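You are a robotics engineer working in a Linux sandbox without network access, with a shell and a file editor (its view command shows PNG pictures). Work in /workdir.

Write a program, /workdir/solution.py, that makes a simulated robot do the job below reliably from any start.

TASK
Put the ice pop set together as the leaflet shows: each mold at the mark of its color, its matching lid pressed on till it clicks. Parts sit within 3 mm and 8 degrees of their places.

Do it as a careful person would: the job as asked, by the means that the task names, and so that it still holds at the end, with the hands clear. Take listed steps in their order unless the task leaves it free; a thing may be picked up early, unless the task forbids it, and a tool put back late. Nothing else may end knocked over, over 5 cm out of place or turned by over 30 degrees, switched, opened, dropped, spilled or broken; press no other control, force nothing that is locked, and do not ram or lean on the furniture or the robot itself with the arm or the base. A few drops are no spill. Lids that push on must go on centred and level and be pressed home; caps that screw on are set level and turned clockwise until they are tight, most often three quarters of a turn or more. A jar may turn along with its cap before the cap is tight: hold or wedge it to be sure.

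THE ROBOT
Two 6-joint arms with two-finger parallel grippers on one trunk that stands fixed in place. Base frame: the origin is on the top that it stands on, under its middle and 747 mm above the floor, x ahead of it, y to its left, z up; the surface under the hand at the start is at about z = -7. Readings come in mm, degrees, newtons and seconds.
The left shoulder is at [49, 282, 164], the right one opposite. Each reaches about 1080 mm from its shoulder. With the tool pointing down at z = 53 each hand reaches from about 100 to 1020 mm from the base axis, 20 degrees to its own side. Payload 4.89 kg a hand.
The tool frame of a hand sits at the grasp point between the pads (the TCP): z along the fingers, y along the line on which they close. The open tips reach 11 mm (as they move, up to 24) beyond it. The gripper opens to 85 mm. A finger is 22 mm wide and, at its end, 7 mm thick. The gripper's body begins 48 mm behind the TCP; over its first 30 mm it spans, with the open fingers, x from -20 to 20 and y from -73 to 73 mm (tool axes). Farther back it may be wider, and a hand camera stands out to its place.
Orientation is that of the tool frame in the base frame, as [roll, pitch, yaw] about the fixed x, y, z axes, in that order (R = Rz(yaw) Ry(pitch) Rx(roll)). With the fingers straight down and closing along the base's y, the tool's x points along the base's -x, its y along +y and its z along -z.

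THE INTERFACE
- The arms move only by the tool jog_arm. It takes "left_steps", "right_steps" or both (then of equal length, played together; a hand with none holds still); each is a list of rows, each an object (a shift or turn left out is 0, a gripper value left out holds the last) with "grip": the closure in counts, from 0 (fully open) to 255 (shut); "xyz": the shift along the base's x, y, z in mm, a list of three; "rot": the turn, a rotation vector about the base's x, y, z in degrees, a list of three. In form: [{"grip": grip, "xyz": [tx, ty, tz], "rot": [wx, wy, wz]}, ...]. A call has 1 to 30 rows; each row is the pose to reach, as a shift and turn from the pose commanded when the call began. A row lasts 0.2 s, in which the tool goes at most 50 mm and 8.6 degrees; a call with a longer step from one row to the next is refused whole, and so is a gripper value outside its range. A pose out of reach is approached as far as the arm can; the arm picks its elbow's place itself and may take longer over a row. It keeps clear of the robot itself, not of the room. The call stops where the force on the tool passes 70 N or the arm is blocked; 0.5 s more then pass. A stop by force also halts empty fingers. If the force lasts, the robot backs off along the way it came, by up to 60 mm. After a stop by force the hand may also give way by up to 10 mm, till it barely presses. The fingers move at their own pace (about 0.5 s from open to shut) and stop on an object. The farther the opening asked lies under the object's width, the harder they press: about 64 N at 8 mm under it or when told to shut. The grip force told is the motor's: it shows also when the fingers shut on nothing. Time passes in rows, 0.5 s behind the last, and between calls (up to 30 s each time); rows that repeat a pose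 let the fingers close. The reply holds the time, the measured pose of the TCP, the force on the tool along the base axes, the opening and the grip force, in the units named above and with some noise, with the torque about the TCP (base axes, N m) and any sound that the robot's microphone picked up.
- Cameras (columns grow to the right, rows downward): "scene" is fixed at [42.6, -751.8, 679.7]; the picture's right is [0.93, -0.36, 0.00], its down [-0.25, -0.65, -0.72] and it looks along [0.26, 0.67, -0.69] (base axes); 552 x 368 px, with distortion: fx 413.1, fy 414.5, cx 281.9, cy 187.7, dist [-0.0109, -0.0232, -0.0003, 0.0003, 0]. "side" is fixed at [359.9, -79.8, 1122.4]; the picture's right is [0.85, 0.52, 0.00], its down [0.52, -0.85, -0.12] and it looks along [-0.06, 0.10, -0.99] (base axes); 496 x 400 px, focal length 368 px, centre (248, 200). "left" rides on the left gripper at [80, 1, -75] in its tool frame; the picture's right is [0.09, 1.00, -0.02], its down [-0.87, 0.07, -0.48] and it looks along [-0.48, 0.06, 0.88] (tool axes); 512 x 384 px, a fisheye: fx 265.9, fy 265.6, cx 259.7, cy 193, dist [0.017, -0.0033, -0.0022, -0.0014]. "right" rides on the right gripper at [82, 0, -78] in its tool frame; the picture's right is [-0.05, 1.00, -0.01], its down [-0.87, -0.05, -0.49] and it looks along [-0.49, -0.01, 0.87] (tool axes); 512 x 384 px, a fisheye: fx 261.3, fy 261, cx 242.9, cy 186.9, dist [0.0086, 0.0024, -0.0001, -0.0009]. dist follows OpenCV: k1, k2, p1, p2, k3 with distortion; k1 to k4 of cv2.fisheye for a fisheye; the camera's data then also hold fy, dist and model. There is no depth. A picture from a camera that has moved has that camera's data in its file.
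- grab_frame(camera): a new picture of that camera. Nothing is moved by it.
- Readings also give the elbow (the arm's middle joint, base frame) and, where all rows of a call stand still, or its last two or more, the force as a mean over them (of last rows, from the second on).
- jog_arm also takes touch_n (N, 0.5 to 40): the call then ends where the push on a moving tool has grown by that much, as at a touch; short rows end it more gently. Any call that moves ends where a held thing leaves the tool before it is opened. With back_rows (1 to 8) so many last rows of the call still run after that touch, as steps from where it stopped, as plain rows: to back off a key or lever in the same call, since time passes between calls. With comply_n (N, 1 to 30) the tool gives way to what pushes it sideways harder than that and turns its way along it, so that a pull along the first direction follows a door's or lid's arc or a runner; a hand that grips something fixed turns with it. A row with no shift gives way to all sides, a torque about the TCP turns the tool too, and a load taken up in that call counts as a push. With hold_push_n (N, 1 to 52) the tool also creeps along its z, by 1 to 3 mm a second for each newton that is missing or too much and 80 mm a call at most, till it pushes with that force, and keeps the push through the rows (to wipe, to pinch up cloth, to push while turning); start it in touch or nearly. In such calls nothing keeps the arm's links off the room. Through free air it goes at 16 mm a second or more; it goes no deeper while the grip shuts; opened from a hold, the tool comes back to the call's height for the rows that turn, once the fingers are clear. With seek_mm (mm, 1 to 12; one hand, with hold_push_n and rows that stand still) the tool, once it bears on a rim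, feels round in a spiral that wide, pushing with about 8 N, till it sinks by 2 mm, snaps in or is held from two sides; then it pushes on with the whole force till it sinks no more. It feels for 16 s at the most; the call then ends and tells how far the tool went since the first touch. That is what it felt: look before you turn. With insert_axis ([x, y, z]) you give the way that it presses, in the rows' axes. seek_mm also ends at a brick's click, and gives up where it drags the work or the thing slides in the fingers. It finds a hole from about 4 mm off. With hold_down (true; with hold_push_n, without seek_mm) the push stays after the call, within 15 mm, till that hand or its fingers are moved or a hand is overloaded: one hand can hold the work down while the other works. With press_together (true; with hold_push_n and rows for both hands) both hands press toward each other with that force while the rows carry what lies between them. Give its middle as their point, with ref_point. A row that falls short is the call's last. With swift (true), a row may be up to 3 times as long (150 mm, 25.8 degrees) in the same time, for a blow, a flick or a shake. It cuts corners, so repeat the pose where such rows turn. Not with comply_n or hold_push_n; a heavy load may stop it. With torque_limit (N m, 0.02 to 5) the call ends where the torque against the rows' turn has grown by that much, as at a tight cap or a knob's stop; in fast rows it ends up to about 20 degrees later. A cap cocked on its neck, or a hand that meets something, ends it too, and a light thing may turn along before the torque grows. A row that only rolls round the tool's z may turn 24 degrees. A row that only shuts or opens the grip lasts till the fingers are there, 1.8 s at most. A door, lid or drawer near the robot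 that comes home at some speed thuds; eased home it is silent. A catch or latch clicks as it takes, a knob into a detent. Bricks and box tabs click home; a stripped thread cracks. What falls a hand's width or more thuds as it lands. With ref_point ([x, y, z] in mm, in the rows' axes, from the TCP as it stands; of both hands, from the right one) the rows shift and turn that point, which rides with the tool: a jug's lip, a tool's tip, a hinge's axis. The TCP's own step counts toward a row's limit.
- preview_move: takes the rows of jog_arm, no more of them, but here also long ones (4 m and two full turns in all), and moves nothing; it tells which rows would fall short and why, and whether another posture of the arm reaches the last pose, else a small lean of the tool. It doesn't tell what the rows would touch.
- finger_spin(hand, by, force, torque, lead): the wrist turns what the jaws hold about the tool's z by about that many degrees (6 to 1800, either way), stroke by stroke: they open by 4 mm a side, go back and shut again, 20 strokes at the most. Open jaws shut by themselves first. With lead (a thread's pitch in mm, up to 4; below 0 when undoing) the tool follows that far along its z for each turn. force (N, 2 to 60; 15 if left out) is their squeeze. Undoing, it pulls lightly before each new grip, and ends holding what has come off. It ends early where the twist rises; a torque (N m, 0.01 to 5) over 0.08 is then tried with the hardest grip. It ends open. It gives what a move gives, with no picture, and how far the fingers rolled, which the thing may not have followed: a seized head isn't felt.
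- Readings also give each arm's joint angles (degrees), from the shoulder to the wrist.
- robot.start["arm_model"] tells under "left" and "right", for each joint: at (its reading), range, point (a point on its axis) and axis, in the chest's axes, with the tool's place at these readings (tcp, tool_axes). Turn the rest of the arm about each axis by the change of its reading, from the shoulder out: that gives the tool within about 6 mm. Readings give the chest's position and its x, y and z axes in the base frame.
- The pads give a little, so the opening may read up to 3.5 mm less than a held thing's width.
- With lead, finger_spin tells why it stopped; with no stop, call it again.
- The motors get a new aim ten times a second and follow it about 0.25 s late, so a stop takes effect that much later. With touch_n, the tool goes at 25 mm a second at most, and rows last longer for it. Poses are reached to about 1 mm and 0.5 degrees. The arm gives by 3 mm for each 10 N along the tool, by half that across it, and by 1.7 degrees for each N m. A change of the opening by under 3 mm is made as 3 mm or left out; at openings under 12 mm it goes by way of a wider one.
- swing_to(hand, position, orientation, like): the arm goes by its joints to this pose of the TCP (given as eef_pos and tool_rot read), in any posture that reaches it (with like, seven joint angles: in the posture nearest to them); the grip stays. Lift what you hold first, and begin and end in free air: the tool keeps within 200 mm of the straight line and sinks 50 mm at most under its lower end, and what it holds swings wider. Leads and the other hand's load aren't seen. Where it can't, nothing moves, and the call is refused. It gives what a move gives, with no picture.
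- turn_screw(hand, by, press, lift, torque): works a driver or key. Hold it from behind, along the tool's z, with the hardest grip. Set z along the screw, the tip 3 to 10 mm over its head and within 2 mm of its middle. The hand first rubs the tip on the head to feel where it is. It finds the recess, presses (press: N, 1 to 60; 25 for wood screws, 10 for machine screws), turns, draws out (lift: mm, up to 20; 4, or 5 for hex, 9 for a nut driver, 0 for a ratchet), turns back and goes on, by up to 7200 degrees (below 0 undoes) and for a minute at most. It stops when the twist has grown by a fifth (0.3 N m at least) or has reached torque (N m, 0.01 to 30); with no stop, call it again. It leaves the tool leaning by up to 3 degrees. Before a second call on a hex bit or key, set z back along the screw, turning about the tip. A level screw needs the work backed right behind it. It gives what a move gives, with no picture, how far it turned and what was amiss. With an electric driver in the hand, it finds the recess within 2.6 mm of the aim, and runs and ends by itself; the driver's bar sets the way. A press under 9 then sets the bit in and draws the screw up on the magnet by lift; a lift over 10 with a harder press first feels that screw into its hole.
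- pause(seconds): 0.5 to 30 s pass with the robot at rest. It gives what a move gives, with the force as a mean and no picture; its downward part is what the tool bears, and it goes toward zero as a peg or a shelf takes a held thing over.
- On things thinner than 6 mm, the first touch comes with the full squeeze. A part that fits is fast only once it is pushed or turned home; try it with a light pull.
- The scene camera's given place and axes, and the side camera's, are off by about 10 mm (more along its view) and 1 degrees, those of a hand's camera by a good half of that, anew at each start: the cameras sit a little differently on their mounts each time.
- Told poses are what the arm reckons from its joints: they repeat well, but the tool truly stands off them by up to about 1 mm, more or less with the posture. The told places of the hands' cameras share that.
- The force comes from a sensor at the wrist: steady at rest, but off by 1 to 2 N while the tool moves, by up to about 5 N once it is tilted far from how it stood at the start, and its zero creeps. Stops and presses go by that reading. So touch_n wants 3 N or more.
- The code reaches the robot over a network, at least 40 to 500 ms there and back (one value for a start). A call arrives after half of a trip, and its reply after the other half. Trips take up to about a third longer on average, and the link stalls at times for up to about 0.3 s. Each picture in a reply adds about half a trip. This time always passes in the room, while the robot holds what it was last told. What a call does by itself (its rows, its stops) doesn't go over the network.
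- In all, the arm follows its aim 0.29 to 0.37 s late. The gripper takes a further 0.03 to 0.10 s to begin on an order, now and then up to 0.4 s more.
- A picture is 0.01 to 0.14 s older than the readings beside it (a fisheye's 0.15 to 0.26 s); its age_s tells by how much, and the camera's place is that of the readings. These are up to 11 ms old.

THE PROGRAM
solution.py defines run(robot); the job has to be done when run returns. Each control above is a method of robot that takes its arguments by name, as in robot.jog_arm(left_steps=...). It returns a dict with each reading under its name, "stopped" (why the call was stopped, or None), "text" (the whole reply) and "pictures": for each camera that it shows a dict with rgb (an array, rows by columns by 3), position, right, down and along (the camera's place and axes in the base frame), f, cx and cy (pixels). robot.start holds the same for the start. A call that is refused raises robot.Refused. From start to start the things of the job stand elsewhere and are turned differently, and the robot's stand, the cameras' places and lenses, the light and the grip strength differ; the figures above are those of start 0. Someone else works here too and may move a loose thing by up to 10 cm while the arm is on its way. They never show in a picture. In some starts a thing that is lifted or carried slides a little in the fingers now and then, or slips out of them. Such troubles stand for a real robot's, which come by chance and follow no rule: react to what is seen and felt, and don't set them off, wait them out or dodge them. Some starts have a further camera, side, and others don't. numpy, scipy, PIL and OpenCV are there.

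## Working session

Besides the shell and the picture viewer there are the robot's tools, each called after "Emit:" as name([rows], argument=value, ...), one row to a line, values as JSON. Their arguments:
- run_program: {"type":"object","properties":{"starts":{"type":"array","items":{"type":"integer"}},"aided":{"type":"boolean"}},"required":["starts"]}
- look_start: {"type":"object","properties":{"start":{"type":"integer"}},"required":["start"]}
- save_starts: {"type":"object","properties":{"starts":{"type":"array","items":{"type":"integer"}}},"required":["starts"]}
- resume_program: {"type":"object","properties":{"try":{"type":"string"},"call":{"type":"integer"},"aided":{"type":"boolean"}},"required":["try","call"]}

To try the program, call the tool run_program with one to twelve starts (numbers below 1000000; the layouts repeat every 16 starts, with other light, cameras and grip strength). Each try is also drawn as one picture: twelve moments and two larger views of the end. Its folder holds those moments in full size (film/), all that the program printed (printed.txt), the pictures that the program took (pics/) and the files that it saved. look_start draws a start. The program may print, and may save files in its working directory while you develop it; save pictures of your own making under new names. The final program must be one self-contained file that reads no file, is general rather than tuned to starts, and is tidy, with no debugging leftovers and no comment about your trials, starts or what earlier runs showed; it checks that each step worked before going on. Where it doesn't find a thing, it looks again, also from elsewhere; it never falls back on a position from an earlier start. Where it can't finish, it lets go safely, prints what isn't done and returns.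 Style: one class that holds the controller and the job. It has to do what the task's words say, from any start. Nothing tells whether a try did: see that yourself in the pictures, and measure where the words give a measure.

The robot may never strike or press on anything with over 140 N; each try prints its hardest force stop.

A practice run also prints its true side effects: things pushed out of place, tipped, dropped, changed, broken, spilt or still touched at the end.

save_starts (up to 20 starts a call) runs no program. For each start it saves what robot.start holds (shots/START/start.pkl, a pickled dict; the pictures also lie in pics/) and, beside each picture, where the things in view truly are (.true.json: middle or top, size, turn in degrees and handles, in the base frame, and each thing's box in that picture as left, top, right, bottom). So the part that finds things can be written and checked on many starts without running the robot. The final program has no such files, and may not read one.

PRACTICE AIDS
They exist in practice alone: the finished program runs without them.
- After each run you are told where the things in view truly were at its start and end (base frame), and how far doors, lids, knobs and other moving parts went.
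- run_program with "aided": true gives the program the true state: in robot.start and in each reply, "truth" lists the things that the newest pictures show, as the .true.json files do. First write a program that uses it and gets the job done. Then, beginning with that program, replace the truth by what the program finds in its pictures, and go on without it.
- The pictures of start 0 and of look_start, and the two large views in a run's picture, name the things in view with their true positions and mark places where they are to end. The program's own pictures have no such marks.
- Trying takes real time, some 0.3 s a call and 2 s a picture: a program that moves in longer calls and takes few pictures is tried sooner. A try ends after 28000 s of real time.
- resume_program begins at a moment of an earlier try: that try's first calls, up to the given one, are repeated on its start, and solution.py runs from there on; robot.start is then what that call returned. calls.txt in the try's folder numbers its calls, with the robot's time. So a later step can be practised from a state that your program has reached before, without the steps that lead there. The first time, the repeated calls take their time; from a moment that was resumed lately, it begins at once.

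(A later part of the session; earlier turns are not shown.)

Emit:
run_program(starts=[3,0], aided=true)

```text
start 3: the program ran to its end; ended at 1846 s after 905 calls; force stops 0; side effects: none; picture: runs/012_start3/film.png
truly, at the start (base frame, mm): ice pop stand middle [253.0, -18.0, 31.0], turned -176.0 degrees; mold frame middle [486.0, -1.0, 16.0], turned -110.0 degrees; ice pop mold middle [473.0, 391.0, 11.0], turned -131.0 degrees; ice pop mold middle [352.0, 412.0, 11.0], turned -113.0 degrees; ice pop mold middle [487.0, 292.0, 11.0], turned -85.0 degrees; ice pop mold middle [342.0, 233.0, 11.0], turned -80.0 degrees; ice pop mold middle [495.0, 197.0, 11.0], turned -88.0 degrees; ice pop mold middle [316.0, 325.0, 11.0], turned -84.0 degrees; stick lid middle [350.0, -436.0, 15.0], turned -101.0 degrees; stick lid middle [574.0, -310.0, 15.0], turned 127.0 degrees; stick lid middle [224.0, -188.0, 15.0], turned -89.0 degrees; stick lid middle [124.0, -179.0, 15.0], turned 123.0 degrees; stick lid middle [381.0, -353.0, 51.0], turned 95.0 degrees; stick lid middle [432.0, -196.0, 15.0], turned 92.0 degrees; drying block middle [320.0, -317.0, 24.0], turned -85.0 degrees; ice pop set leaflet middle [699.0, -39.0, 121.0], turned -101.0 degrees
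truly, at the end (base frame, mm): ice pop stand middle [253.0, -19.0, 31.0], turned -177.0 degrees; mold frame middle [254.0, -19.0, 72.0], turned -177.0 degrees; ice pop mold middle [318.0, 14.0, 48.0], turned 3.0 degrees; ice pop mold middle [252.0, 10.0, 48.0], turned 3.0 degrees; ice pop mold middle [188.0, 7.0, 48.0], turned -177.0 degrees; ice pop mold middle [320.0, -46.0, 48.0], turned 2.0 degrees; ice pop mold middle [255.0, -49.0, 48.0], turned 2.0 degrees; ice pop mold middle [190.0, -51.0, 48.0], turned -177.0 degrees; stick lid middle [318.0, 14.0, 83.0], turned 3.0 degrees; stick lid middle [252.0, 10.0, 83.0], turned 2.0 degrees; stick lid middle [188.0, 7.0, 83.0], turned -177.0 degrees; stick lid middle [320.0, -46.0, 83.0], turned 2.0 degrees; stick lid middle [255.0, -49.0, 83.0], turned -177.0 degrees; stick lid middle [190.0, -51.0, 83.0], turned 3.0 degrees; drying block middle [320.0, -317.0, 24.0], turned -85.0 degrees
red mold: the red mold has slipped from the left hand
yellow lid: the yellow lid has slipped from the right hand
The set is put together.

start 0: the program ran to its end; ended at 1285 s after 663 calls; force stops 0; side effects: none; picture: runs/012_start0/film.png
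truly, at the start (base frame, mm): ice pop stand middle [286.0, -5.0, 29.0], turned -71.0 degrees; mold frame middle [456.0, 69.0, 13.0], turned -64.0 degrees; ice pop mold middle [218.0, 254.0, 8.0], turned -89.0 degrees; ice pop mold middle [156.0, 163.0, 8.0], turned -113.0 degrees; ice pop mold middle [185.0, 371.0, 8.0], turned -84.0 degrees; ice pop mold middle [316.0, 443.0, 8.0], turned -63.0 degrees; ice pop mold middle [346.0, 216.0, 8.0], turned -77.0 degrees; ice pop mold middle [341.0, 310.0, 8.0], turned -90.0 degrees; stick lid middle [432.0, -420.0, 12.0], turned 136.0 degrees; stick lid middle [511.0, -242.0, 12.0], turned 16.0 degrees; stick lid middle [310.0, -232.0, 51.0], turned 101.0 degrees; stick lid middle [216.0, -438.0, 12.0], turned 147.0 degrees; stick lid middle [612.0, -295.0, 12.0], turned -55.0 degrees; stick lid middle [249.0, -243.0, 51.0], turned 101.0 degrees; ice pop set leaflet middle [673.0, 63.0, 124.0], turned -78.0 degrees; drying block middle [318.0, -275.0, 22.0], turned -79.0 degrees
truly, at the end (base frame, mm): ice pop stand middle [285.0, -4.0, 29.0], turned -70.0 degrees; mold frame middle [285.0, -5.0, 73.0], turned 110.0 degrees; ice pop mold middle [339.0, -60.0, 48.0], turned 109.0 degrees; ice pop mold middle [316.0, 6.0, 48.0], turned 110.0 degrees; ice pop mold middle [292.0, 73.0, 48.0], turned 110.0 degrees; ice pop mold middle [279.0, -82.0, 48.0], turned 110.0 degrees; ice pop mold middle [254.0, -15.0, 48.0], turned 110.0 degrees; ice pop mold middle [231.0, 50.0, 48.0], turned 110.0 degrees; stick lid middle [432.0, -420.0, 12.0], turned 136.0 degrees; stick lid middle [511.0, -242.0, 12.0], turned 16.0 degrees; stick lid middle [310.0, -232.0, 51.0], turned 101.0 degrees; stick lid middle [216.0, -438.0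, 12.0], turned 147.0 degrees; stick lid middle [254.0, -15.0, 85.0], turned -71.0 degrees; stick lid middle [231.0, 50.0, 85.0], turned -70.0 degrees; drying block middle [318.0, -275.0, 22.0], turned -79.0 degrees
green mold: the right hand finds no free way
green mold: the right hand finds no free way
green mold: the right hand finds no free way
yellow mold: the left hand fell short: no room for the arm
yellow mold: the left hand fell short: no room for the arm
orange mold: the left hand finds no free way
purple lid: the left hand finds no free way
purple lid: the left hand finds no free way
green lid: the left hand finds no free way
green lid: the left hand finds no free way
green lid: the left hand finds no free way
green lid: the left hand finds no free way
green lid: the left hand finds no free way
green lid: the left hand finds no free way
green lid: the left hand finds no free way
green lid: the left hand finds no free way
green lid: the left hand finds no free way
green lid: the left hand finds no free way
green lid: the left hand finds no free way
green lid: the left hand finds no free way
Giving up: a step of the leaflet can't be finished
While withdrawing: the left hand finds no free way
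Not in place: green lid, yellow lid, orange lid, red lid
```

```bash
cd /workdir && ls && wc -l src/* && cat src/10_head.py src/20_arm.py
```

```text
__pycache__
a.py
b.py
base.py
build.sh
cal0.py
cam.py
det_test.py
geo.py
lib.py
mont.py
off.py
pics
plan_test.py
runs
shots
solution.py
src
start0
truth.py
v
vs.py
  364 src/10_head.py
  213 src/20_arm.py
  242 src/30_see.py
  206 src/40_know.py
  121 src/50_plan.py
  159 src/60_hand.py
   49 src/70_job.py
    4 src/90_main.py
   28 src/dev.py
   47 src/t_job.py
   19 src/t_survey.py
 1452 total
"""Put the ice pop set together: the frame on the stand, then the molds, then the lids.

Things are found by fitting their outlines to pictures of the hand cameras, which are first
calibrated on the frame's marks. A lying part is picked up by one hand and passed to the other,
which takes it by its upper end and sets it in from above.

Poses are 4 x 4 matrices, lengths are in mm and angles in degrees.
"""
from functools import lru_cache, partial
from itertools import combinations, product
from types import SimpleNamespace

import cv2
import numpy as np
from scipy.optimize import least_squares
from scipy.spatial import ConvexHull
from scipy.spatial.distance import cdist
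from scipy.spatial.transform import Rotation

X, Y, Z = np.eye(3)


# ---------------------------------------------------------------- geometry

def shift(offset):
    pose = np.eye(4)
    pose[:3, 3] = offset
    return pose


def turn(vector):
    pose = np.eye(4)
    pose[:3, :3] = cv2.Rodrigues(np.radians(np.asarray(vector, float)))[0]
    return pose


def pose_of(axes, position):
    pose = shift(position)
    pose[:3, :3] = axes
    return pose


def inverse(pose):
    return pose_of(pose[:3, :3].T, -pose[:3, 3] @ pose[:3, :3])


def apply(pose, points):
    return np.asarray(points) @ pose[:3, :3].T + pose[:3, 3]


def length(vectors):
    return np.linalg.norm(vectors, axis=-1)


def unit(vectors):
    return vectors / (length(vectors)[..., None] + 1e-12)


def difference(start, end):
    """The shift and the rotation vector, in base axes, from one pose to another."""
    rotation = Rotation.from_matrix(end[:3, :3] @ start[:3, :3].T)
    return end[:3, 3] - start[:3, 3], rotation.as_rotvec(degrees=True)


def straight(start, end, step=40.0, swing=7.0):
    """Poses on the straight way from start (left out) to end."""
    offset, vector = difference(start, end)
    count = int(max(length(offset) / step, length(vector) / swing)) + 1
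    return [pose_of((turn(vector * part) @ start)[:3, :3], start[:3, 3] + offset * part)
            for part in np.arange(1, count + 1) / count]


def ring(width, depth, radius, z, at=(0, 0)):
    """Corner points of a level rounded rectangle."""
    angles = np.radians(np.add.outer([0, 90, 180, 270], np.linspace(0, 90, 5))).ravel()
    x = np.repeat([1, -1, -1, 1], 5) * (width / 2 - radius) + radius * np.cos(angles)
    y = np.repeat([1, 1, -1, -1], 5) * (depth / 2 - radius) + radius * np.sin(angles)
    return np.c_[x + at[0], y + at[1], np.full(20, float(z))]


def prism(width, depth, radius, bottom, top, at=(0, 0)):
    return np.r_[ring(width, depth, radius, bottom, at), ring(width, depth, radius, top, at)]


def rod(start, end, radius):
    """Spheres (x, y, z, radius) that fill a rod."""
    start, end = np.asarray(start, float), np.asarray(end, float)
    count = int(length(end - start) / radius) + 2
    spheres = np.full((count, 4), float(radius))
    spheres[:, :3] = start + np.outer(np.arange(count) / (count - 1), end - start)
    return spheres


def moved(pose, spheres):
    return np.c_[apply(pose, spheres[:, :3]), spheres[:, 3]]


def sphere_gap(some, others):
    return (cdist(some[:, :3], others[:, :3]) - some[:, 3:] - others[:, 3]).min()


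def in_boxes(boxes, points):
    """The points in the axes of each box."""
    return (points - boxes.centre[:, None]) @ boxes.axes


def box_gap(spheres, boxes):
    outside = np.maximum(np.abs(in_boxes(boxes, spheres[:, :3])) - boxes.half[:, None], 0)
    return (length(outside) - spheres[:, 3]).min(initial=np.inf)


# ---------------------------------------------------------------- the set, at its nominal size

STEPS = [("mold", ("purple", "blue", "green")), ("mold", ("yellow", "orange", "red")),
         ("lid", ("purple", "blue", "green")), ("lid", ("yellow", "orange", "red"))]
COLORS = STEPS[0][1] + STEPS[1][1]

# The range of hue, and the saturation from which a pixel begins to count as the color.
PAINT = {"red": (-32, 11, 0.19), "orange": (12, 37, 0.19), "yellow": (39, 72, 0.19),
         "green": (85, 150, 0.11), "teal": (155, 200, 0.17), "blue": (204, 246, 0.17),
         "purple": (250, 312, 0.12), "wood": (24, 50, 0.19)}

SLOTS = np.array([[x, y, 0.0] for y in (-1, 1) for x in (-1, 0, 1)])
MARKS, HOLES = SLOTS * [70, 61, 0], SLOTS * [70, 32, 0]
POSTS = list(product((-109, 109), (-59, 59)))
FRAME_ON_TABLE, FRAME_ON_STAND = 19.7, 79.7  # heights of its top face, which holds its origin
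FLANGE, RIM = 69.0, 86.0                     # heights on a mold
PLUG, PLATE = 49.0, 55.0                     # heights of their undersides on a lid
BLOCK_HEIGHT = 58.0
LEAFLET_SLOPE = 55.0
DRAWINGS = np.array([[-150.0, 92, 160], [50, 29, 45]])  # of the leaflet's first and last step

# Every shape is a list of convex pieces.
SHAPES = {
    "mold": [np.r_[ring(36, 18, 4, 0), prism(48, 28.4, 9, FLANGE, RIM)],
             prism(56, 36, 12.5, FLANGE, 71.3)],
    "lid": [prism(12, 3.5, 1, 0, PLUG), prism(41, 22, 6.5, PLUG, PLATE),
            prism(54, 34, 11, PLATE, 57.5), prism(24, 11, 4.5, 57.5, 96.5)],
    "frame": [prism(242, 142, 15, -7, -0.3)] + [prism(6, 50, 2, 0, 20, (x, 0)) for x in (-117, 117)]
             + [prism(18, 18, 9, -FRAME_ON_TABLE, -7, at) for at in POSTS],
    "stand": [prism(252, 152, 20, 0, 14.5)] + [prism(15.7, 15.7, 7.8, 3, 59.5, at) for at in POSTS]
             + [np.r_[prism(9.4, 9.4, 4.7, 59.5, 69.5, at), ring(6.4, 6.4, 3.2, 71.5, at)]
                for at in POSTS],
    "block": [prism(156, 180, 9, 0, BLOCK_HEIGHT)],
    "leaflet": [prism(470, 355, 1, -60, 0, (0, 175))],
}
TOPS = {"mold": [prism(48, 28.4, 9, FLANGE, RIM), SHAPES["mold"][1]], "lid": SHAPES["lid"][1:]}
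MOLD_FACES = ConvexHull(SHAPES["mold"][0]).equations

# The height on a thing at which the middle of its silhouette lies.
MIDDLES = {"mold": 47.0, "lid": 57.0, "frame": 0.0, "stand": 12.0, "block": 42.0}

# The ways in which a thing rests: its tilt and the height of its middle above the table.
RESTS = {
    "mold": [(83.5 * X, 14.6), (81.7 * Y, 24.8), (0 * X, 47.0), (180 * X, 39.0)],
    "lid": [(106 * X, 16.5), (111 * Y, 25.4), (74.5 * X, 16.9), (0 * X, 66.0)],
    "frame": [(0 * X, FRAME_ON_TABLE)],
    "stand": [(0 * X, 12.0)],
    "block": [(0 * X, 42.0)],
}
TILTS = [0 * X, 180 * X] + [angle * axis for angle in (35, 75, 105, 145) for axis in (X, Y)]

# Where a part can be gripped across: the height on it, its widths along x and y, and a cost.
WAISTS = {"mold": [(38, (45.3, 25.8), 0), (24, (42.6, 23.7), 3), (54, (47.6, 28.0), 6)],
          "lid": [(25, (12.0, 3.5), 0), (13, (12.0, 3.5), 3), (53, (54.0, 34.0), 8),
                  (78, (24.0, 12.0), 8)]}

# From above: the height of the finger tips on a thing, its width there and the opening to spare.
TOP_GRASPS = {"mold": (73.0, 28.4, 16), "lid": (59.5, 12.0, 22), "frame": (-13.0, 34.5, 14)}

# How far a fit may stray from its first guess: along and about x, y and z.
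RESTING = (30, 30, 1.5, 1.5, 1.5, 30)
LEVEL = (30, 30, 1, 0.05, 0.05, 30)
FREE = (30, 30, 30, 25, 25, 25)
GRIPPED = (4, 0.7, 4, 2, 5, 2)
SEATED = (4, 4, 4, 4, 4, 4)
SIGHT = 640.0  # no outline is trusted from farther off

# How a thing may have moved between the pads, in the tool's axes.
SLIPS = ([np.eye(4), shift(9 * Z), shift(9 * X), shift(-9 * X), turn(11 * X), turn(-11 * X)]
         + [turn(angle * Y) for angle in (12, -12, 25, -25, 40, -40)])

# ---------------------------------------------------------------- the robot

HANDS = ("left", "right")
SIDE = {"left": 1, "right": -1}
OTHER = {"left": "right", "right": "left"}
UPPER_ARM, FOREARM, WRIST_OFFSET, WRIST_LINK, TOOL_LENGTH = 425.0, 392.0, 134.0, 100.0, 242.0
DOWN = turn(180 * Y)
APPROACH = 66.0  # length of the straight way into a grasp
HOVER = 105.0    # of that down into a seat
CRUISE = 130.0   # height above the table at which the hands travel
RELEASE = 12.0   # the fingers open by this much to let go
MEETINGS = [(440, 0, 130), (400, 0, 190), (440, 100, 150), (440, -100, 150), (350, 0, 250)]
TRUNK = np.r_[rod((0, 0, 10), (0, 0, 50), 62), rod((-80, 0, 105), (55, 0, 105), 38),
              rod((-5, 0, 100), (-170, 0, 900), 28)]


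def tip_reach(opening):
    """How far the finger tips stand beyond the TCP."""
    return np.sqrt(57.15 ** 2 - (opening / 2 - 5.3) ** 2) - 32.4


@lru_cache(maxsize=None)
def gripper_spheres(opening):
    tip, half = tip_reach(opening), opening / 2
    rods = [rod((x, half + 3.5, tip - 3), (x, half + 3.5, tip - 8), 3.6) for x in (-8, -3, 3, 8)]
    for x in (-1, 1):
        rods += [rod((5 * x, half + 7, tip - 12), (5 * x, half + 7, tip - 38), 7),
                 rod((10 * x, half + 8, tip - 46), (10 * x, 13, -77), 10),
                 rod((5 * x, half + 24, tip - 51), (5 * x, 55 + half / 6, -63 - half * 0.57), 11)]
    finger = np.concatenate(rods)
    return np.r_[finger, finger * [1, -1, 1, 1], rod((0, -18, -76), (0, 18, -76), 29),
                 rod((0, 0, -115), (0, 0, -150), 41), rod((-36, 0, -94), (-36, 0, -106), 25),
                 rod((45, 0, -118), (70, 0, -104), 10), [[82, 0, -97, 22]]]


# ---------------------------------------------------------------- pictures

def project(view, points):
    """Pixels of points in a hand camera's fisheye picture."""
    local = apply(inverse(view.pose), points)
    radius = np.hypot(local[..., 0], local[..., 1]) + 1e-9
    angle = np.arctan2(radius, local[..., 2])
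    stretch = angle * np.polyval(view.lens, np.minimum(angle, 1.4) ** 2) / radius
    return local[..., :2] * stretch[..., None] * view.focal + view.centre


def at_height(view, pixel, z):
    """The point at that height which a pixel shows."""
    flat = (np.asarray(pixel) - view.centre) / view.focal
    angle = length(flat)
    for _ in range(4):
        angle = length(flat) / np.polyval(view.lens, angle ** 2)
    ray = view.pose[:3, :3] @ np.r_[unit(flat) * np.sin(angle), np.cos(angle)]
    return view.pose[:3, 3] + ray * (z - view.pose[2, 3]) / min(ray[2], -0.05)


def crossings(blobs):
    """Pairs of blobs whose rays meet, each with the point at which they do."""
    for pair in combinations(blobs, 2):
        eyes = np.array([blob.view.pose[:3, 3] for blob in pair])
        rays = unit([blob.point for blob in pair] - eyes)
        depths = np.linalg.lstsq(rays.T * [1, -1], eyes[1] - eyes[0], rcond=None)[0]
        ends = eyes + rays * depths[:, None]
        if depths.min() > 80 and length(np.cross(*rays)) > 0.2 and length(ends[1] - ends[0]) < 15:
            yield pair, ends.mean(0)


def sample(image, pixels):
    return cv2.remap(image, pixels.astype(np.float32), None, cv2.INTER_LINEAR)


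def likeness(hsv, color):
    """From 0 to 1, how much pixels look like the color. Near wood's hue, plastic must be richer."""
    hue, saturation, value = np.moveaxis(hsv, -1, 0)
    low, high, pale = PAINT[color]
    off = np.abs((hue - (low + high) / 2 + 180) % 360 - 180) - (high - low) / 2
    if color != "wood":
        pale = pale + 0.25 * np.exp(-((hue - 35) / 10) ** 2)
    return (np.clip(0.5 - off / 5, 0, 1) * np.clip((saturation - pale) / 0.2, 0, 1)
            * np.clip((saturation * value - 0.03) / 0.05, 0, 1))


def outline(pieces, eye, spacing):
    """Points on the silhouette of convex pieces, with outward normals and their pieces' numbers."""
    ahead = np.concatenate(pieces).mean(0) - eye
    across = unit(np.cross(ahead, [0.3, 0.5, 0.8]))
    basis = np.array([across, np.cross(unit(ahead), across), ahead / (ahead @ ahead)]).T

    def flatten(points):
        local = (points - eye) @ basis
        return local[:, :2] / np.maximum(local[:, 2:], 0.05)

    hulls = [piece[cv2.convexHull(flatten(piece).astype(np.float32), returnPoints=False)[:, 0]]
             for piece in pieces]
    points, tangents, numbers = [], [], []
    for number, hull in enumerate(hulls):
        edges = np.roll(hull, -1, 0) - hull
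        spans = length(flatten(hull + edges) - flatten(hull)) + 1e-9
        ends = np.cumsum(spans)
        stations = np.arange(spacing / 2, ends[-1], spacing)
        k = np.searchsorted(ends, stations)
        points.append(hull[k] + edges[k] * (1 - (ends[k] - stations) / spans[k])[:, None])
        tangents.append(edges[k])
        numbers.append(np.full(len(k), number))
    points, tangents, numbers = map(np.concatenate, (points, tangents, numbers))
    flat, keep = flatten(points), np.ones(len(points), bool)
    for number, corners in enumerate(map(flatten, hulls)):
        outward = unit(np.roll(corners, -1, 0) - corners)[:, ::-1] * [1, -1]
        keep &= (numbers == number) | ((flat @ outward.T - (corners * outward).sum(1)).max(1) > 0.8)
    return points[keep], unit(np.cross(tangents, points - eye))[keep], numbers[keep]


def glancing(faces, eye, points):
    """Which rays meet a convex body at so flat an angle that its gloss hides its color."""
    slopes = unit(points - eye) @ faces[:, :3].T
    depths = np.where(slopes < 0, (faces[:, :3] @ eye + faces[:, 3]) / (np.abs(slopes) + 1e-9), -np.inf)
    return slopes[np.arange(len(points)), depths.argmax(1)] > -0.33


class IcePopJob:
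    """Controller and job. A step that goes wrong raises RuntimeError and is tried again."""

    def __init__(self, robot):
        self.robot = robot
        self.reading = robot.start
        self.rng = np.random.default_rng(0)
        model = robot.start["arm_model"]
        self.shoulder = {hand: np.add(robot.start["chest position"], model[hand]["point"][0])
                         for hand in HANDS}
        self.limits = {hand: np.delete(model[hand]["range"], 2, 0) + [3, -3] for hand in HANDS}
        self.mount = {hand: np.eye(4) for hand in HANDS}   # true camera pose in the told one
        self.gains = {hand: np.ones(3) for hand in HANDS}  # white balance
        self.held = {hand: None for hand in HANDS}
        self.slots = {color: range(6) for color in COLORS}  # where each color's mark may be
        self.scale = 1.0
        self.table = 0.0
        self.surveyed = False
        self.clicked = False
        self.bounds = {"left": (525 * Y, Y), "far": (800 * X, X),  # a point and the outward normal
                       "right": (-740 * Y, -Y), "near": (-420 * X, -X)}
        self.frame, self.stand, self.block, self.leaflet = (
            self.new_thing(*names) for names in
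            (("frame", "white"), ("stand", "teal"), ("block", "wood"), ("leaflet", "white")))
        self.parts = {names: self.new_thing(*names) for names in product(("mold", "lid"), COLORS)}
        self.things = [self.frame, self.stand, self.block, self.leaflet, *self.parts.values()]

    @staticmethod
    def new_thing(kind, color):
        """pose is None while unknown, merit is the evidence for it, in_tool the pose in a hand."""
        return SimpleNamespace(kind=kind, color=color, name=f"{color} {kind}", pose=None,
                               merit=0.0, in_tool=None, width=0.0, seated=False, presses=0, troubles=0)

    def pieces(self, thing, pose=None):
        """A thing's pieces, without what is sunk in a hole when it stands at this pose."""
        pose = thing.pose if pose is None else pose
        sunk = thing.seated or (thing.kind == "lid" and thing.in_tool is None and pose[2, 2] > 0.95)
        shapes = TOPS if sunk and thing.kind in TOPS else SHAPES
        return [piece * (1 if thing is self.leaflet else self.scale) for piece in shapes[thing.kind]]

    def middle(self, thing):
        """The middle of a thing, in its own axes."""
        return MIDDLES[thing.kind] * self.scale * Z

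    def boxes(self, *without, held=False):
        """Boxes round the pieces of the known things, but for those named."""
        left_out = [*without, *([] if held else self.held.values())]
        rows = [(apply(thing.pose, (piece.min(0) + piece.max(0)) / 2), thing.pose[:3, :3],
                 np.ptp(piece, axis=0) / 2)
                for thing in self.things
                if thing.pose is not None and not any(thing is other for other in left_out)
                for piece in self.pieces(thing)]
        return SimpleNamespace(centre=np.reshape([row[0] for row in rows], (-1, 3)),
                               axes=np.reshape([row[1] for row in rows], (-1, 3, 3)),
                               half=np.reshape([row[2] for row in rows], (-1, 3)))

    def relocate(self, thing, pose):
        """Note a thing's new pose. The stand and all that is seated on it move as one."""
        change = pose @ inverse(thing.pose)
        for other in self.things:
            if other is thing or (thing.seated and (other.seated or other is self.stand)):
                other.pose = change @ other.pose

    # ------------------------------------------------------------ the arms' model

    def tool(self, hand):
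        rotation = Rotation.from_euler("xyz", self.reading[f"{hand}_tool_rot"], degrees=True)
        return pose_of(rotation.as_matrix(), self.reading[f"{hand}_eef_pos"])

    def joints(self, hand):
        return np.delete(self.reading[f"{hand}_joint angles"], 2)

    def opening(self, hand):
        return self.reading[f"{hand}_width"]

    def chain(self, hand, joints):
        """The tool's pose at these joint angles, the elbow, the wrist and the arm's inward axis."""
        side = SIDE[hand]
        heading = turn(-side * joints[0] * Z)
        inward = -side * heading[:3, 1]
        elbow = self.shoulder[hand] + UPPER_ARM * (heading @ turn(joints[1] * Y))[:3, 2]
        wrist = elbow + FOREARM * (heading @ turn((joints[1] + joints[2]) * Y))[:3, 2]
        tool = (shift(wrist + WRIST_OFFSET * inward) @ heading
                @ turn((joints[1] + joints[2] - joints[3]) * Y) @ shift(WRIST_LINK * X)
                @ turn(side * (joints[4] - 90) * X) @ turn(side * joints[5] * Z)
                @ DOWN @ shift(TOOL_LENGTH * Z))
        return tool, elbow, wrist, inward

    def solve(self, hand, tool):
        """The joint angles for a pose of the tool, or None if it is out of reach."""
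        side = SIDE[hand]
        centre = apply(tool, -TOOL_LENGTH * Z) - self.shoulder[hand]
        radius = length(centre[:2])
        if radius < WRIST_OFFSET + 30:
            return None
        heading = np.degrees(np.arctan2(centre[1], centre[0])
                             + side * np.arcsin(WRIST_OFFSET / radius))
        local = turn(-heading * Z) @ tool @ DOWN
        pitch, roll = np.arctan2(local[0, 2], local[2, 2]), np.arcsin(np.clip(-local[1, 2], -1, 1))
        out = np.sqrt(radius ** 2 - WRIST_OFFSET ** 2) - WRIST_LINK * np.cos(pitch)
        up = centre[2] + WRIST_LINK * np.sin(pitch)
        cosine = (out ** 2 + up ** 2 - UPPER_ARM ** 2 - FOREARM ** 2) / (2 * UPPER_ARM * FOREARM)
        if abs(cosine) > 0.97 or abs(roll) > np.radians(72):
            return None
        bend = np.arccos(cosine)
        lean = np.arctan2(out, up) - np.arctan2(FOREARM * np.sin(bend), UPPER_ARM + FOREARM * cosine)
        joints = np.r_[-side * heading, np.degrees(
            [lean, bend, lean + bend - pitch, np.pi / 2 + side * roll,
             side * np.arctan2(local[1, 0], local[1, 1])])]
        low, high = self.limits[hand].T
        return joints if np.all((joints >= low) & (joints <= high)) else None

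    def body(self, hand, joints=None, opening=None, load=None):
        """The arm as groups of spheres; what isn't given is as it is now."""
        joints = self.joints(hand) if joints is None else joints
        opening = self.opening(hand) if opening is None else opening
        tool, elbow, wrist, inward = self.chain(hand, joints)
        shoulder, centre = self.shoulder[hand], apply(tool, -TOOL_LENGTH * Z)
        foot = rod(shoulder - 150 * Z, shoulder, 66)
        upper = np.r_[rod(shoulder + 60 * inward, shoulder + 150 * inward, 66),
                      rod(shoulder + 138 * inward, elbow + 138 * inward, 54)]
        fore = np.r_[rod(elbow + 20 * inward, elbow + 150 * inward, 62), rod(elbow, wrist, 46)]
        head = np.r_[rod(wrist, wrist + WRIST_OFFSET * inward, 43),
                     rod(1.3 * (wrist + WRIST_OFFSET * inward) - 0.3 * centre, centre, 43),
                     rod(apply(tool, -275 * Z), apply(tool, -180 * Z), 43)]
        gripper = moved(tool, gripper_spheres(round(opening)))
        if load is not None:
            gripper = np.r_[gripper, moved(tool, load)]
        return SimpleNamespace(foot=foot, upper=upper, fore=fore, head=head, gripper=gripper,
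                               whole=np.r_[foot, upper, fore, head, gripper])

    def load(self, hand):
        """Spheres on what the hand holds, in the tool's axes."""
        thing = self.held[hand]
        if thing is None:
            return None
        rods = [rod(a, b, 6) for piece in self.pieces(thing)
                for a, b in combinations(np.r_[piece[2:20:5], piece[-18::5]], 2)]
        spheres = np.unique(np.round(np.concatenate(rods) / 6) * 6, axis=0)
        return moved(thing.in_tool, spheres)

    def clearance(self, arm, other, boxes):
        """The least room between an arm and the things, the table, the other arm and itself."""
        links = np.r_[arm.fore, arm.head] + [0, 0, 0, 8]
        outer = np.r_[links, arm.gripper]
        moving = np.r_[outer, arm.upper]
        return min(box_gap(moving, boxes), sphere_gap(outer, TRUNK), sphere_gap(moving, other.whole),
                   sphere_gap(np.r_[arm.head, arm.gripper], np.r_[arm.foot, arm.upper]),
                   sphere_gap(arm.gripper, arm.fore),
                   5 * (outer[:, 2] - outer[:, 3] - self.table).min(),
                   *(((point - outer[:, :3]) @ outward - outer[:, 3]).min()
                     for point, outward in self.bounds.values()))

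    def room_at(self, hand, tool, other, boxes, opening=None, load=None):
        joints = self.solve(hand, tool)
        if joints is None:
            return -np.inf
        return self.clearance(self.body(hand, joints, opening, load), other, boxes)

    def route(self, hand, goal):
        """Poses of the tool along a free way to the goal."""
        start, end = self.joints(hand), self.solve(hand, goal)
        if end is None:
            raise RuntimeError(f"a pose is out of the {hand} hand's reach")
        other, boxes, load = self.body(OTHER[hand]), self.boxes(), self.load(hand)
        ends = [self.tool(hand), goal]

        def room(joints):
            return self.clearance(self.body(hand, joints, load=load), other, boxes)

        def way(corners):
            poses = []
            for a, b in zip(corners, corners[1:]):
                for joints in np.linspace(a, b, int(np.abs((b - a) / [2, 2, 2, 4, 4, 6]).max()) + 2)[1:]:
                    poses.append(self.chain(hand, joints)[0])
                    wanted = min(gap - 1.5 + 0.15 * length(poses[-1][:3, 3] - pose[:3, 3])
                                 for gap, pose in zip(end_gaps, ends))
                    if room(joints) < min(wanted, 25):
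                        return None
            return poses

        end_gaps = [room(start), room(end)]
        lifts = sorted(product((0, 50, 110, 190), repeat=2), key=sum)
        if length((ends[1] - ends[0])[:2, 3]) > 60:
            lowest = [(self.body(hand, joints, load=load).gripper @ [0, 0, 1, -1]).min()
                      for joints in (start, end)]
            lifts = [*(np.maximum(self.table + CRUISE - np.array(lowest), 0) + lifts[:6]), *lifts]
        for attempt in range(300):
            over = [shift(lift * Z) @ pose for lift, pose in zip(lifts[attempt % len(lifts)], ends)]
            corners = [self.solve(hand, pose) for pose in over]
            corners = [joints for joints in corners if joints is not None]
            if attempt >= len(lifts):
                detour = (start + end) / 2 + self.rng.normal(0, [20, 15, 20, 25, 20, 50])
                if self.solve(hand, self.chain(hand, detour)[0]) is None or abs(detour[5]) > 170:
                    continue
                corners.insert(len(corners) // 2, detour)
            poses = way([start, *corners, end])
            if poses:
                return poses
        raise RuntimeError(f"the {hand} hand finds no free way")

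    # ------------------------------------------------------------ moving

    def take_reading(self, reading):
        """Keep a reply, and keep track of clicks and of what the hands hold."""
        self.reading = reading
        self.clicked |= any(sound in str(reading.get("heard")) for sound in ("snap", "click"))
        for hand, thing in self.held.items():
            if thing is not None:
                thing.pose = self.tool(hand) @ thing.in_tool
                if self.opening(hand) < max(thing.width - 6, thing.width / 3):
                    self.held[hand], thing.in_tool = None, None
                    raise RuntimeError(f"the {thing.name} has slipped from the {hand} hand")

    def jog(self, hand, rows, **options):
        """One call of jog_arm. Returns why it was stopped, or None."""
        try:
            self.take_reading(self.robot.jog_arm(**{f"{hand}_steps": rows}, **options))
        except self.robot.Refused as refusal:
            raise RuntimeError(f"a move was refused: {refusal}") from refusal
        return self.reading["stopped"]

    def follow(self, hand, poses, step=40.0, **options):
        """Lead the tool through the poses. Returns why it was stopped, or None."""
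        fine = [pose for a, b in zip([self.tool(hand), *poses], poses)
                for pose in straight(a, b, step / 5, 1.4)]
        stations = [self.tool(hand)]
        for pose in fine:
            offset, vector = difference(stations[-1], pose)
            if length(offset) > 0.8 * step or length(vector) > 6 or pose is fine[-1]:
                stations.append(pose)
        for first in range(0, len(stations) - 1, 29):
            steps = [difference(stations[first], pose) for pose in stations[first + 1:first + 30]]
            rows = [{"xyz": offset.tolist(), "rot": vector.tolist()} for offset, vector in steps]
            stopped = self.jog(hand, rows + rows[-1:], **options)
            if stopped:
                return stopped
        return None

    def arrive(self, hand, poses, **options):
        stopped = self.follow(hand, poses, **options)
        offset, vector = difference(self.tool(hand), poses[-1])
        if stopped or length(offset) > 6 or length(vector) > 3:
            raise RuntimeError(f"the {hand} hand fell short: {stopped or 'no room for the arm'}")

    def travel(self, hand, goal):
        self.arrive(hand, self.route(hand, goal))

    def trim(self, hand, goal):
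        """Take out what a move has missed."""
        for _ in range(3):
            offset, vector = difference(self.tool(hand), goal)
            if length(offset) < 0.3 and length(vector) < 0.2:
                return
            self.arrive(hand, [goal], step=15)

    def set_opening(self, hand, opening):
        self.jog(hand, [{"grip": int(np.clip(round((85.3 - opening) * 2.99), 0, 255))}])

    def parking(self, hand):
        """A pose at which an arm is out of the other's way."""
        boxes = self.boxes()
        for x, y, z in ((400, 400, 330), (370, 340, 350), (340, 285, 380))[0 if self.surveyed else 2:]:
            goal = shift([x, y * SIDE[hand], z]) @ DOWN
            if self.room_at(hand, goal, SimpleNamespace(whole=TRUNK), boxes) > 25:
                break
        return goal

    def parked(self, hand):
        return self.body(hand, self.solve(hand, self.parking(hand)))

    def park(self, hand):
        goal = self.parking(hand)
        if length(self.tool(hand)[:3, 3] - goal[:3, 3]) > 10:
            self.travel(hand, goal)
```

```bash
cd /workdir && cat src/30_see.py
```

```text
    # ------------------------------------------------------------ seeing

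    def picture(self, hand):
        self.take_reading(self.robot.pause(seconds=0.5))
        shot = self.robot.grab_frame(camera=hand)["pictures"][hand]
        axes = Rotation.from_matrix(np.array([shot["right"], shot["down"], shot["along"]]).T)
        view = SimpleNamespace(
            hand=hand, raw=shot["rgb"], told=pose_of(axes.as_matrix(), shot["position"]),
            focal=np.array([shot["f"], shot["fy"]]), centre=np.array([shot["cx"], shot["cy"]]),
            lens=np.r_[shot["dist"][::-1], 1.0],
            robot=np.r_[self.body("left").whole, self.body("right").whole, TRUNK])
        return self.develop(view)

    def develop(self, view):
        """Apply what is known of the camera's mount and color cast to a view."""
        view.pose = view.told @ self.mount[view.hand]
        balanced = (view.raw * self.gains[view.hand] / 255).astype(np.float32)
        view.rgb = cv2.GaussianBlur(balanced, (0, 0), 0.6)
        view.hsv = cv2.cvtColor(view.rgb, cv2.COLOR_RGB2HSV)
        return view

    def look(self, hand, target, distance, heading=0.0, dip=80.0):
        """A view of the target from the free viewpoint that is nearest to the one asked for."""
        other, boxes, load = self.body(OTHER[hand]), self.boxes(), self.load(hand)
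        changes = sorted(product((0, 60, 130), (0, 25, -25, 55, -55, 90, -90), (0, -15, 15, -30)),
                         key=lambda change: np.abs(change) @ [0.6, 1, 1.5])
        for farther, aside, steeper in changes:
            tool = (shift(target) @ turn((heading + aside) * Z) @ turn((dip + steeper - 90) * Y)
                    @ shift((distance + farther) * Z) @ turn(29 * Y) @ DOWN @ shift([-81, 0, 77]))
            if self.room_at(hand, tool, other, boxes, load=load) > 20:
                self.travel(hand, tool)
                return self.picture(hand)
        raise RuntimeError(f"the {hand} camera finds no free viewpoint")

    @staticmethod
    def visible(view, points, boxes):
        """Which points lie in the picture, behind neither a box nor the robot."""
        eye, pixels = view.pose[:3, 3], project(view, points)
        rays, spheres = unit(points - eye), view.robot[:, :3] - eye
        along = rays @ spheres.T
        behind_robot = (((spheres ** 2).sum(1) - along ** 2 < (view.robot[:, 3] + 1.5) ** 2)
                        & (along > 25) & (along < length(points - eye)[:, None] + 5))
        start = in_boxes(boxes, eye[None])
        course = in_boxes(boxes, points) - start + 1e-9
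        cuts = (np.multiply.outer([-1, 1], boxes.half[:, None]) - start) / course
        enter, leave = cuts.min(0).max(-1), cuts.max(0).min(-1)
        return (np.all((pixels > 4) & (pixels < np.subtract(view.raw.shape[1::-1], 5)), axis=1)
                & (rays @ view.pose[:3, 2] > 0.53) & ~behind_robot.any(1)
                & ~((enter < leave) & (enter < 0.985) & (leave > 0)).any(0))

    def blobs(self, view, color, z, least, most, level=0.5):
        """Patches of a color whose area, taken to lie at height z, is within the bounds."""
        mask = (likeness(view.hsv, color) > level).astype(np.uint8)
        mask = cv2.morphologyEx(mask, cv2.MORPH_CLOSE, np.ones((3, 3), np.uint8))
        count, labels, stats, centres = cv2.connectedComponentsWithStats(mask)
        found = []
        for label in range(1, count):
            point = at_height(view, centres[label], z)
            area = stats[label, 4] * (length(point - view.pose[:3, 3]) / view.focal[0]) ** 2
            if least < area < most:
                found.append(SimpleNamespace(color=color, pixel=centres[label], point=point,
                                             size=stats[label, 4], mask=labels == label, view=view))
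        return found

    def painted(self, thing, pose):
        """The pieces of a thing that show by their color, and these colors."""
        if thing is self.frame:
            return [prism(28, 12, 0.2, -0.1, 0, MARKS[self.slots[color][0]]) * self.scale
                    for color in COLORS], COLORS
        pieces = self.pieces(thing, pose)
        return pieces, [thing.color] * len(pieces)

    def edges(self, view, thing, pose, boxes, reach):
        """Seek the picture's edges within reach (pixels) of the thing's outline at this pose."""
        eye = view.pose[:3, 3]
        pieces, colors = self.painted(thing, pose)
        spacing = 5.0 if thing.kind in ("stand", "block") else 2.0
        local_eye = apply(inverse(pose), eye)
        points, normals, numbers = outline(pieces, local_eye, spacing)
        pale = (thing.kind == "mold") & (numbers == 0)
        pale[pale] = glancing(MOLD_FACES, local_eye / self.scale, (points - normals)[pale] / self.scale)
        points, normals = apply(pose, points), normals @ pose[:3, :3].T
        visible = self.visible(view, points, boxes)
        seen = visible & ~pale
        if seen.sum() < 12 or length(pose[:3, 3] - eye) > SIGHT:
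            return None
        points, normals, colors = points[seen], normals[seen], np.array(colors)[numbers[seen]]
        pixel_size = np.maximum(length(points - eye) / view.focal[0], 0.7)
        steps = np.arange(-reach - 2.5, reach + 2.6, 0.5)
        across = normals[:, None] * np.outer(pixel_size, steps)[..., None]
        strips = sample(view.rgb, project(view, points[:, None] + across))
        hsv = cv2.cvtColor(strips, cv2.COLOR_RGB2HSV)
        inside = np.zeros(hsv.shape[:2])
        for color in set(colors):
            inside[colors == color] = likeness(hsv[colors == color], color)
        fall = np.clip(inside[:, :-8] - inside[:, 8:], 0, 1)
        change = strips[:, 5:-3] - strips[:, 3:-5]
        contrast = length(change - 0.6 * change.mean(2, keepdims=True))
        strength = contrast * np.minimum(fall, 0.5) * (1 - 0.5 * (steps[4:-4] / (reach + 0.5)) ** 2)
        rows, best = np.arange(len(points)), strength[:, 1:-1].argmax(1) + 1
        before, peak, after = (contrast[rows, best + k] for k in (-1, 0, 1))
        fraction = np.clip((after - before) / np.maximum(4 * peak - 2 * (before + after), 1e-6), -1, 1)
        return SimpleNamespace(points=points, normals=normals, pixel_size=pixel_size,
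                               miss=steps[best + 4] + fraction / 2, share=visible.mean(),
                               sure=np.clip((fall[rows, best] - 0.1) / 0.3, 0, 1))

    def fit(self, thing, guess, views, slack, reach=8, axes=np.eye(3)):
        """Fit a thing's outline to the views, with so much slack along and about the axes.

        The result has the pose, the share of the seen outline that lies on edges (score), how much
        more of it does than doesn't (merit) and the greatest share that one view shows (seen).
        """
        boxes, pose, strayed = self.boxes(thing, held=True), guess, np.zeros(6)
        prior = np.diag(1.0 / np.square(slack))
        for reach in [r for r in (24, 16, 12, 8, 8, 5, 5, 3, 3, 2, 2) if r <= reach]:
            found = [e for e in (self.edges(view, thing, pose, boxes, reach) for view in views) if e]
            pivot = apply(pose, self.middle(thing))
            matrix, pull = prior.copy(), -prior @ strayed
            for e in found:
                levers = np.radians(np.cross(e.points - pivot, e.normals))
                slopes = np.c_[e.normals @ axes, levers @ axes] / e.pixel_size[:, None]
                weights = 0.3 * e.sure / (1 + (3 * e.miss / reach) ** 2) / reach
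                matrix += slopes.T * weights @ slopes
                pull += slopes.T * weights @ e.miss
            step = np.linalg.solve(matrix, pull)
            strayed += step
            pose = shift(pivot + axes @ step[:3]) @ turn(axes @ step[3:]) @ shift(-pivot) @ pose
        hits = [e.sure * (np.abs(e.miss) < 1.2) for e in found]
        return SimpleNamespace(pose=pose, middle=apply(pose, self.middle(thing)),
                               score=np.concatenate(hits).mean() if hits else 0.0,
                               merit=sum((hit - 0.5) @ (1 / e.pixel_size) for hit, e in zip(hits, found)),
                               seen=max((e.share for e in found), default=0.0))

    def find_marks(self, view, z):
        """The pose at height z that explains most marks in a view, and each color's slot."""
        blobs = [blob for color in COLORS for blob in self.blobs(view, color, z, 90, 650, 0.25)]
        marks = MARKS * self.scale
        best = (0.0, None, {})
        for one, two in combinations(blobs, 2):
            seen = two.point - one.point
            for i, j in product(self.slots[one.color], self.slots[two.color]):
                span = marks[j] - marks[i]
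                if i == j or one.color == two.color or abs(length(seen) / length(span) - 1) > 0.18:
                    continue
                spread = marks * length(seen) / length(span)
                angle = np.degrees(np.arctan2(np.cross(span, seen)[2], span @ seen))
                pose = shift(one.point) @ turn(angle * Z) @ shift(-spread[i])
                gaps = cdist([blob.point for blob in blobs], apply(pose, spread))
                near = {blobs[b].color: (k, gaps[b, k]) for k, b in enumerate(gaps.argmin(0))
                        if gaps[b, k] < 10 and k in self.slots[blobs[b].color]}
                merit = sum(1 - gap / 30 for _, gap in near.values())
                if len(near) >= 4 and merit > best[0]:
                    best = (merit, pose, {color: [k] for color, (k, _) in near.items()})
        return best[1:]

    def overlap(self, blob, thing, pose):
        """How alike a blob and the thing's silhouette are, their middles laid on each other."""
        mask = np.zeros(blob.mask.shape, np.uint8)
        for piece in self.pieces(thing, pose):
            corners = np.round(8 * project(blob.view, apply(pose, piece))).astype(np.int32)
            cv2.fillConvexPoly(mask, cv2.convexHull(corners), 1, shift=3)
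        pixels = cv2.findNonZero(mask)
        if pixels is None:
            return 0.0
        pixels = np.round(pixels[:, 0] - pixels.mean(0) + blob.pixel).astype(int)
        columns, rows = np.clip(pixels, 0, np.subtract(mask.shape[::-1], 1)).T
        common = blob.mask[rows, columns].sum()
        return common / (len(pixels) + blob.size - common)

    def sites(self, thing, views, resting):
        """Blobs that may show the thing, with the tilts that it may have and its middle for each.

        A resting thing's height is known. Any other is placed where the rays of two blobs meet.
        """
        bounds = (250, 9000) if thing.color in COLORS else (12000, 70000)
        blobs = [blob for view in views
                 for blob in self.blobs(view, thing.color, self.table + 30, *bounds, level=0.35)
                 if length(blob.point - view.pose[:3, 3]) < SIGHT]
        if resting:
            for blob in blobs:
                yield [blob], [(tilt, at_height(blob.view, blob.pixel, self.table + self.scale * z))
                               for tilt, z in RESTS[thing.kind]]
        else:
            for pair, point in crossings(blobs):
                yield pair, [(tilt, point) for tilt in TILTS]

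    def spot(self, thing, views, taken, resting):
        """The good fits of a thing anywhere in the views, but for at the places taken."""
        slack, reach = (RESTING if resting else FREE, 12) if thing.color in COLORS else (LEVEL, 24)
        fits = [self.fit(thing, self.seat(thing, slot), views, FREE, reach)
                for slot in range(0 if resting else 6)]
        for blobs, options in self.sites(thing, views, resting):
            explained = taken + [fit.middle for fit in fits if fit.score > 0.85]
            if any(length(place - point) < 15 for place in explained for _, point in options):
                continue
            guesses = []
            for tilt, point in options:
                if np.any(point < [-100, -760, self.table - 10]) or np.any(point > [850, 760, 200]):
                    continue
                poses = [shift(point) @ turn(yaw * Z) @ turn(tilt) @ shift(-self.middle(thing))
                         for yaw in range(0, 360 if length(tilt) % 180 else 180, 15)]
                merits = np.array([np.mean([self.overlap(blob, thing, pose) for blob in blobs])
                                   for pose in poses])
                peaks = merits >= np.maximum(np.roll(merits, 1), np.roll(merits, -1)).clip(0.4)
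                guesses += [(merits[k], poses[k]) for k in np.flatnonzero(peaks)]
            for _, pose in sorted(guesses, key=lambda guess: -guess[0])[:4]:
                pose = self.fit(thing, pose, [blob.view for blob in blobs], slack, reach).pose
                fits.append(self.fit(thing, pose, views, slack, 5))
        return [fit for fit in fits if fit.seen > 0.6 and fit.score > 0.62]

    def find_leaflet(self, views):
        """The pose of the leaflet's page, from the two bold stands that are drawn on it; or None."""
        blobs = [blob for view in views for level in (0.15, 0.5)
                 for blob in self.blobs(view, "teal", self.table + 100, 150, 6000, level)]
        points = [point for _, point in crossings(blobs) if point[0] > 450]
        span, best = DRAWINGS[0] - DRAWINGS[1], (30, None)
        for upper, lower in product(points, repeat=2):
            seen = upper - lower
            size = length(seen) / length(span)
            heading = turn(np.degrees(np.arctan2(seen[1], seen[0]) - np.arctan2(span[1], span[0])) * Z)
            feet = [upper, lower] - apply(heading, DRAWINGS * size)
            miss = np.abs(feet[:, 2] - self.table).sum()
            if 0.85 < size < 1.15 and heading[0, 1] > 0.85 and miss < best[0]:
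                best = (miss, shift([*feet[0, :2], self.table]) @ heading @ turn(LEAFLET_SLOPE * X))
        return best[1]

    def find_wall(self, views, heading):
        """A point on the table's left edge, along which a wall stands, and its outward normal."""
        offsets = np.arange(500.0, 780.0, 2)
        ranked = []
        for yaw in heading + np.arange(-8, 8.1, 0.5):
            line = apply(shift([330, 0, self.table]) @ turn(yaw * Z), np.linspace(-200 * X, 200 * X, 80))
            sharpness = 0
            for view in views:
                strip = sample(view.rgb, project(view, line[:, None] + np.outer(offsets, Y)))
                strip = cv2.blur(np.log(strip + 0.05), (1, 7))
                step = strip[:, 4:] - strip[:, :-4]
                sharpness += length(step[:, 4:-4] - (step[:, 8:] + step[:, :-8]) / 2).clip(0, 0.06).mean(0)
            ranked.append((sharpness.max(), yaw, offsets[6 + sharpness.argmax()]))
        _, yaw, offset = max(ranked)
        return np.array([330, offset, 0]), turn(yaw * Z)[:3, 1]
```

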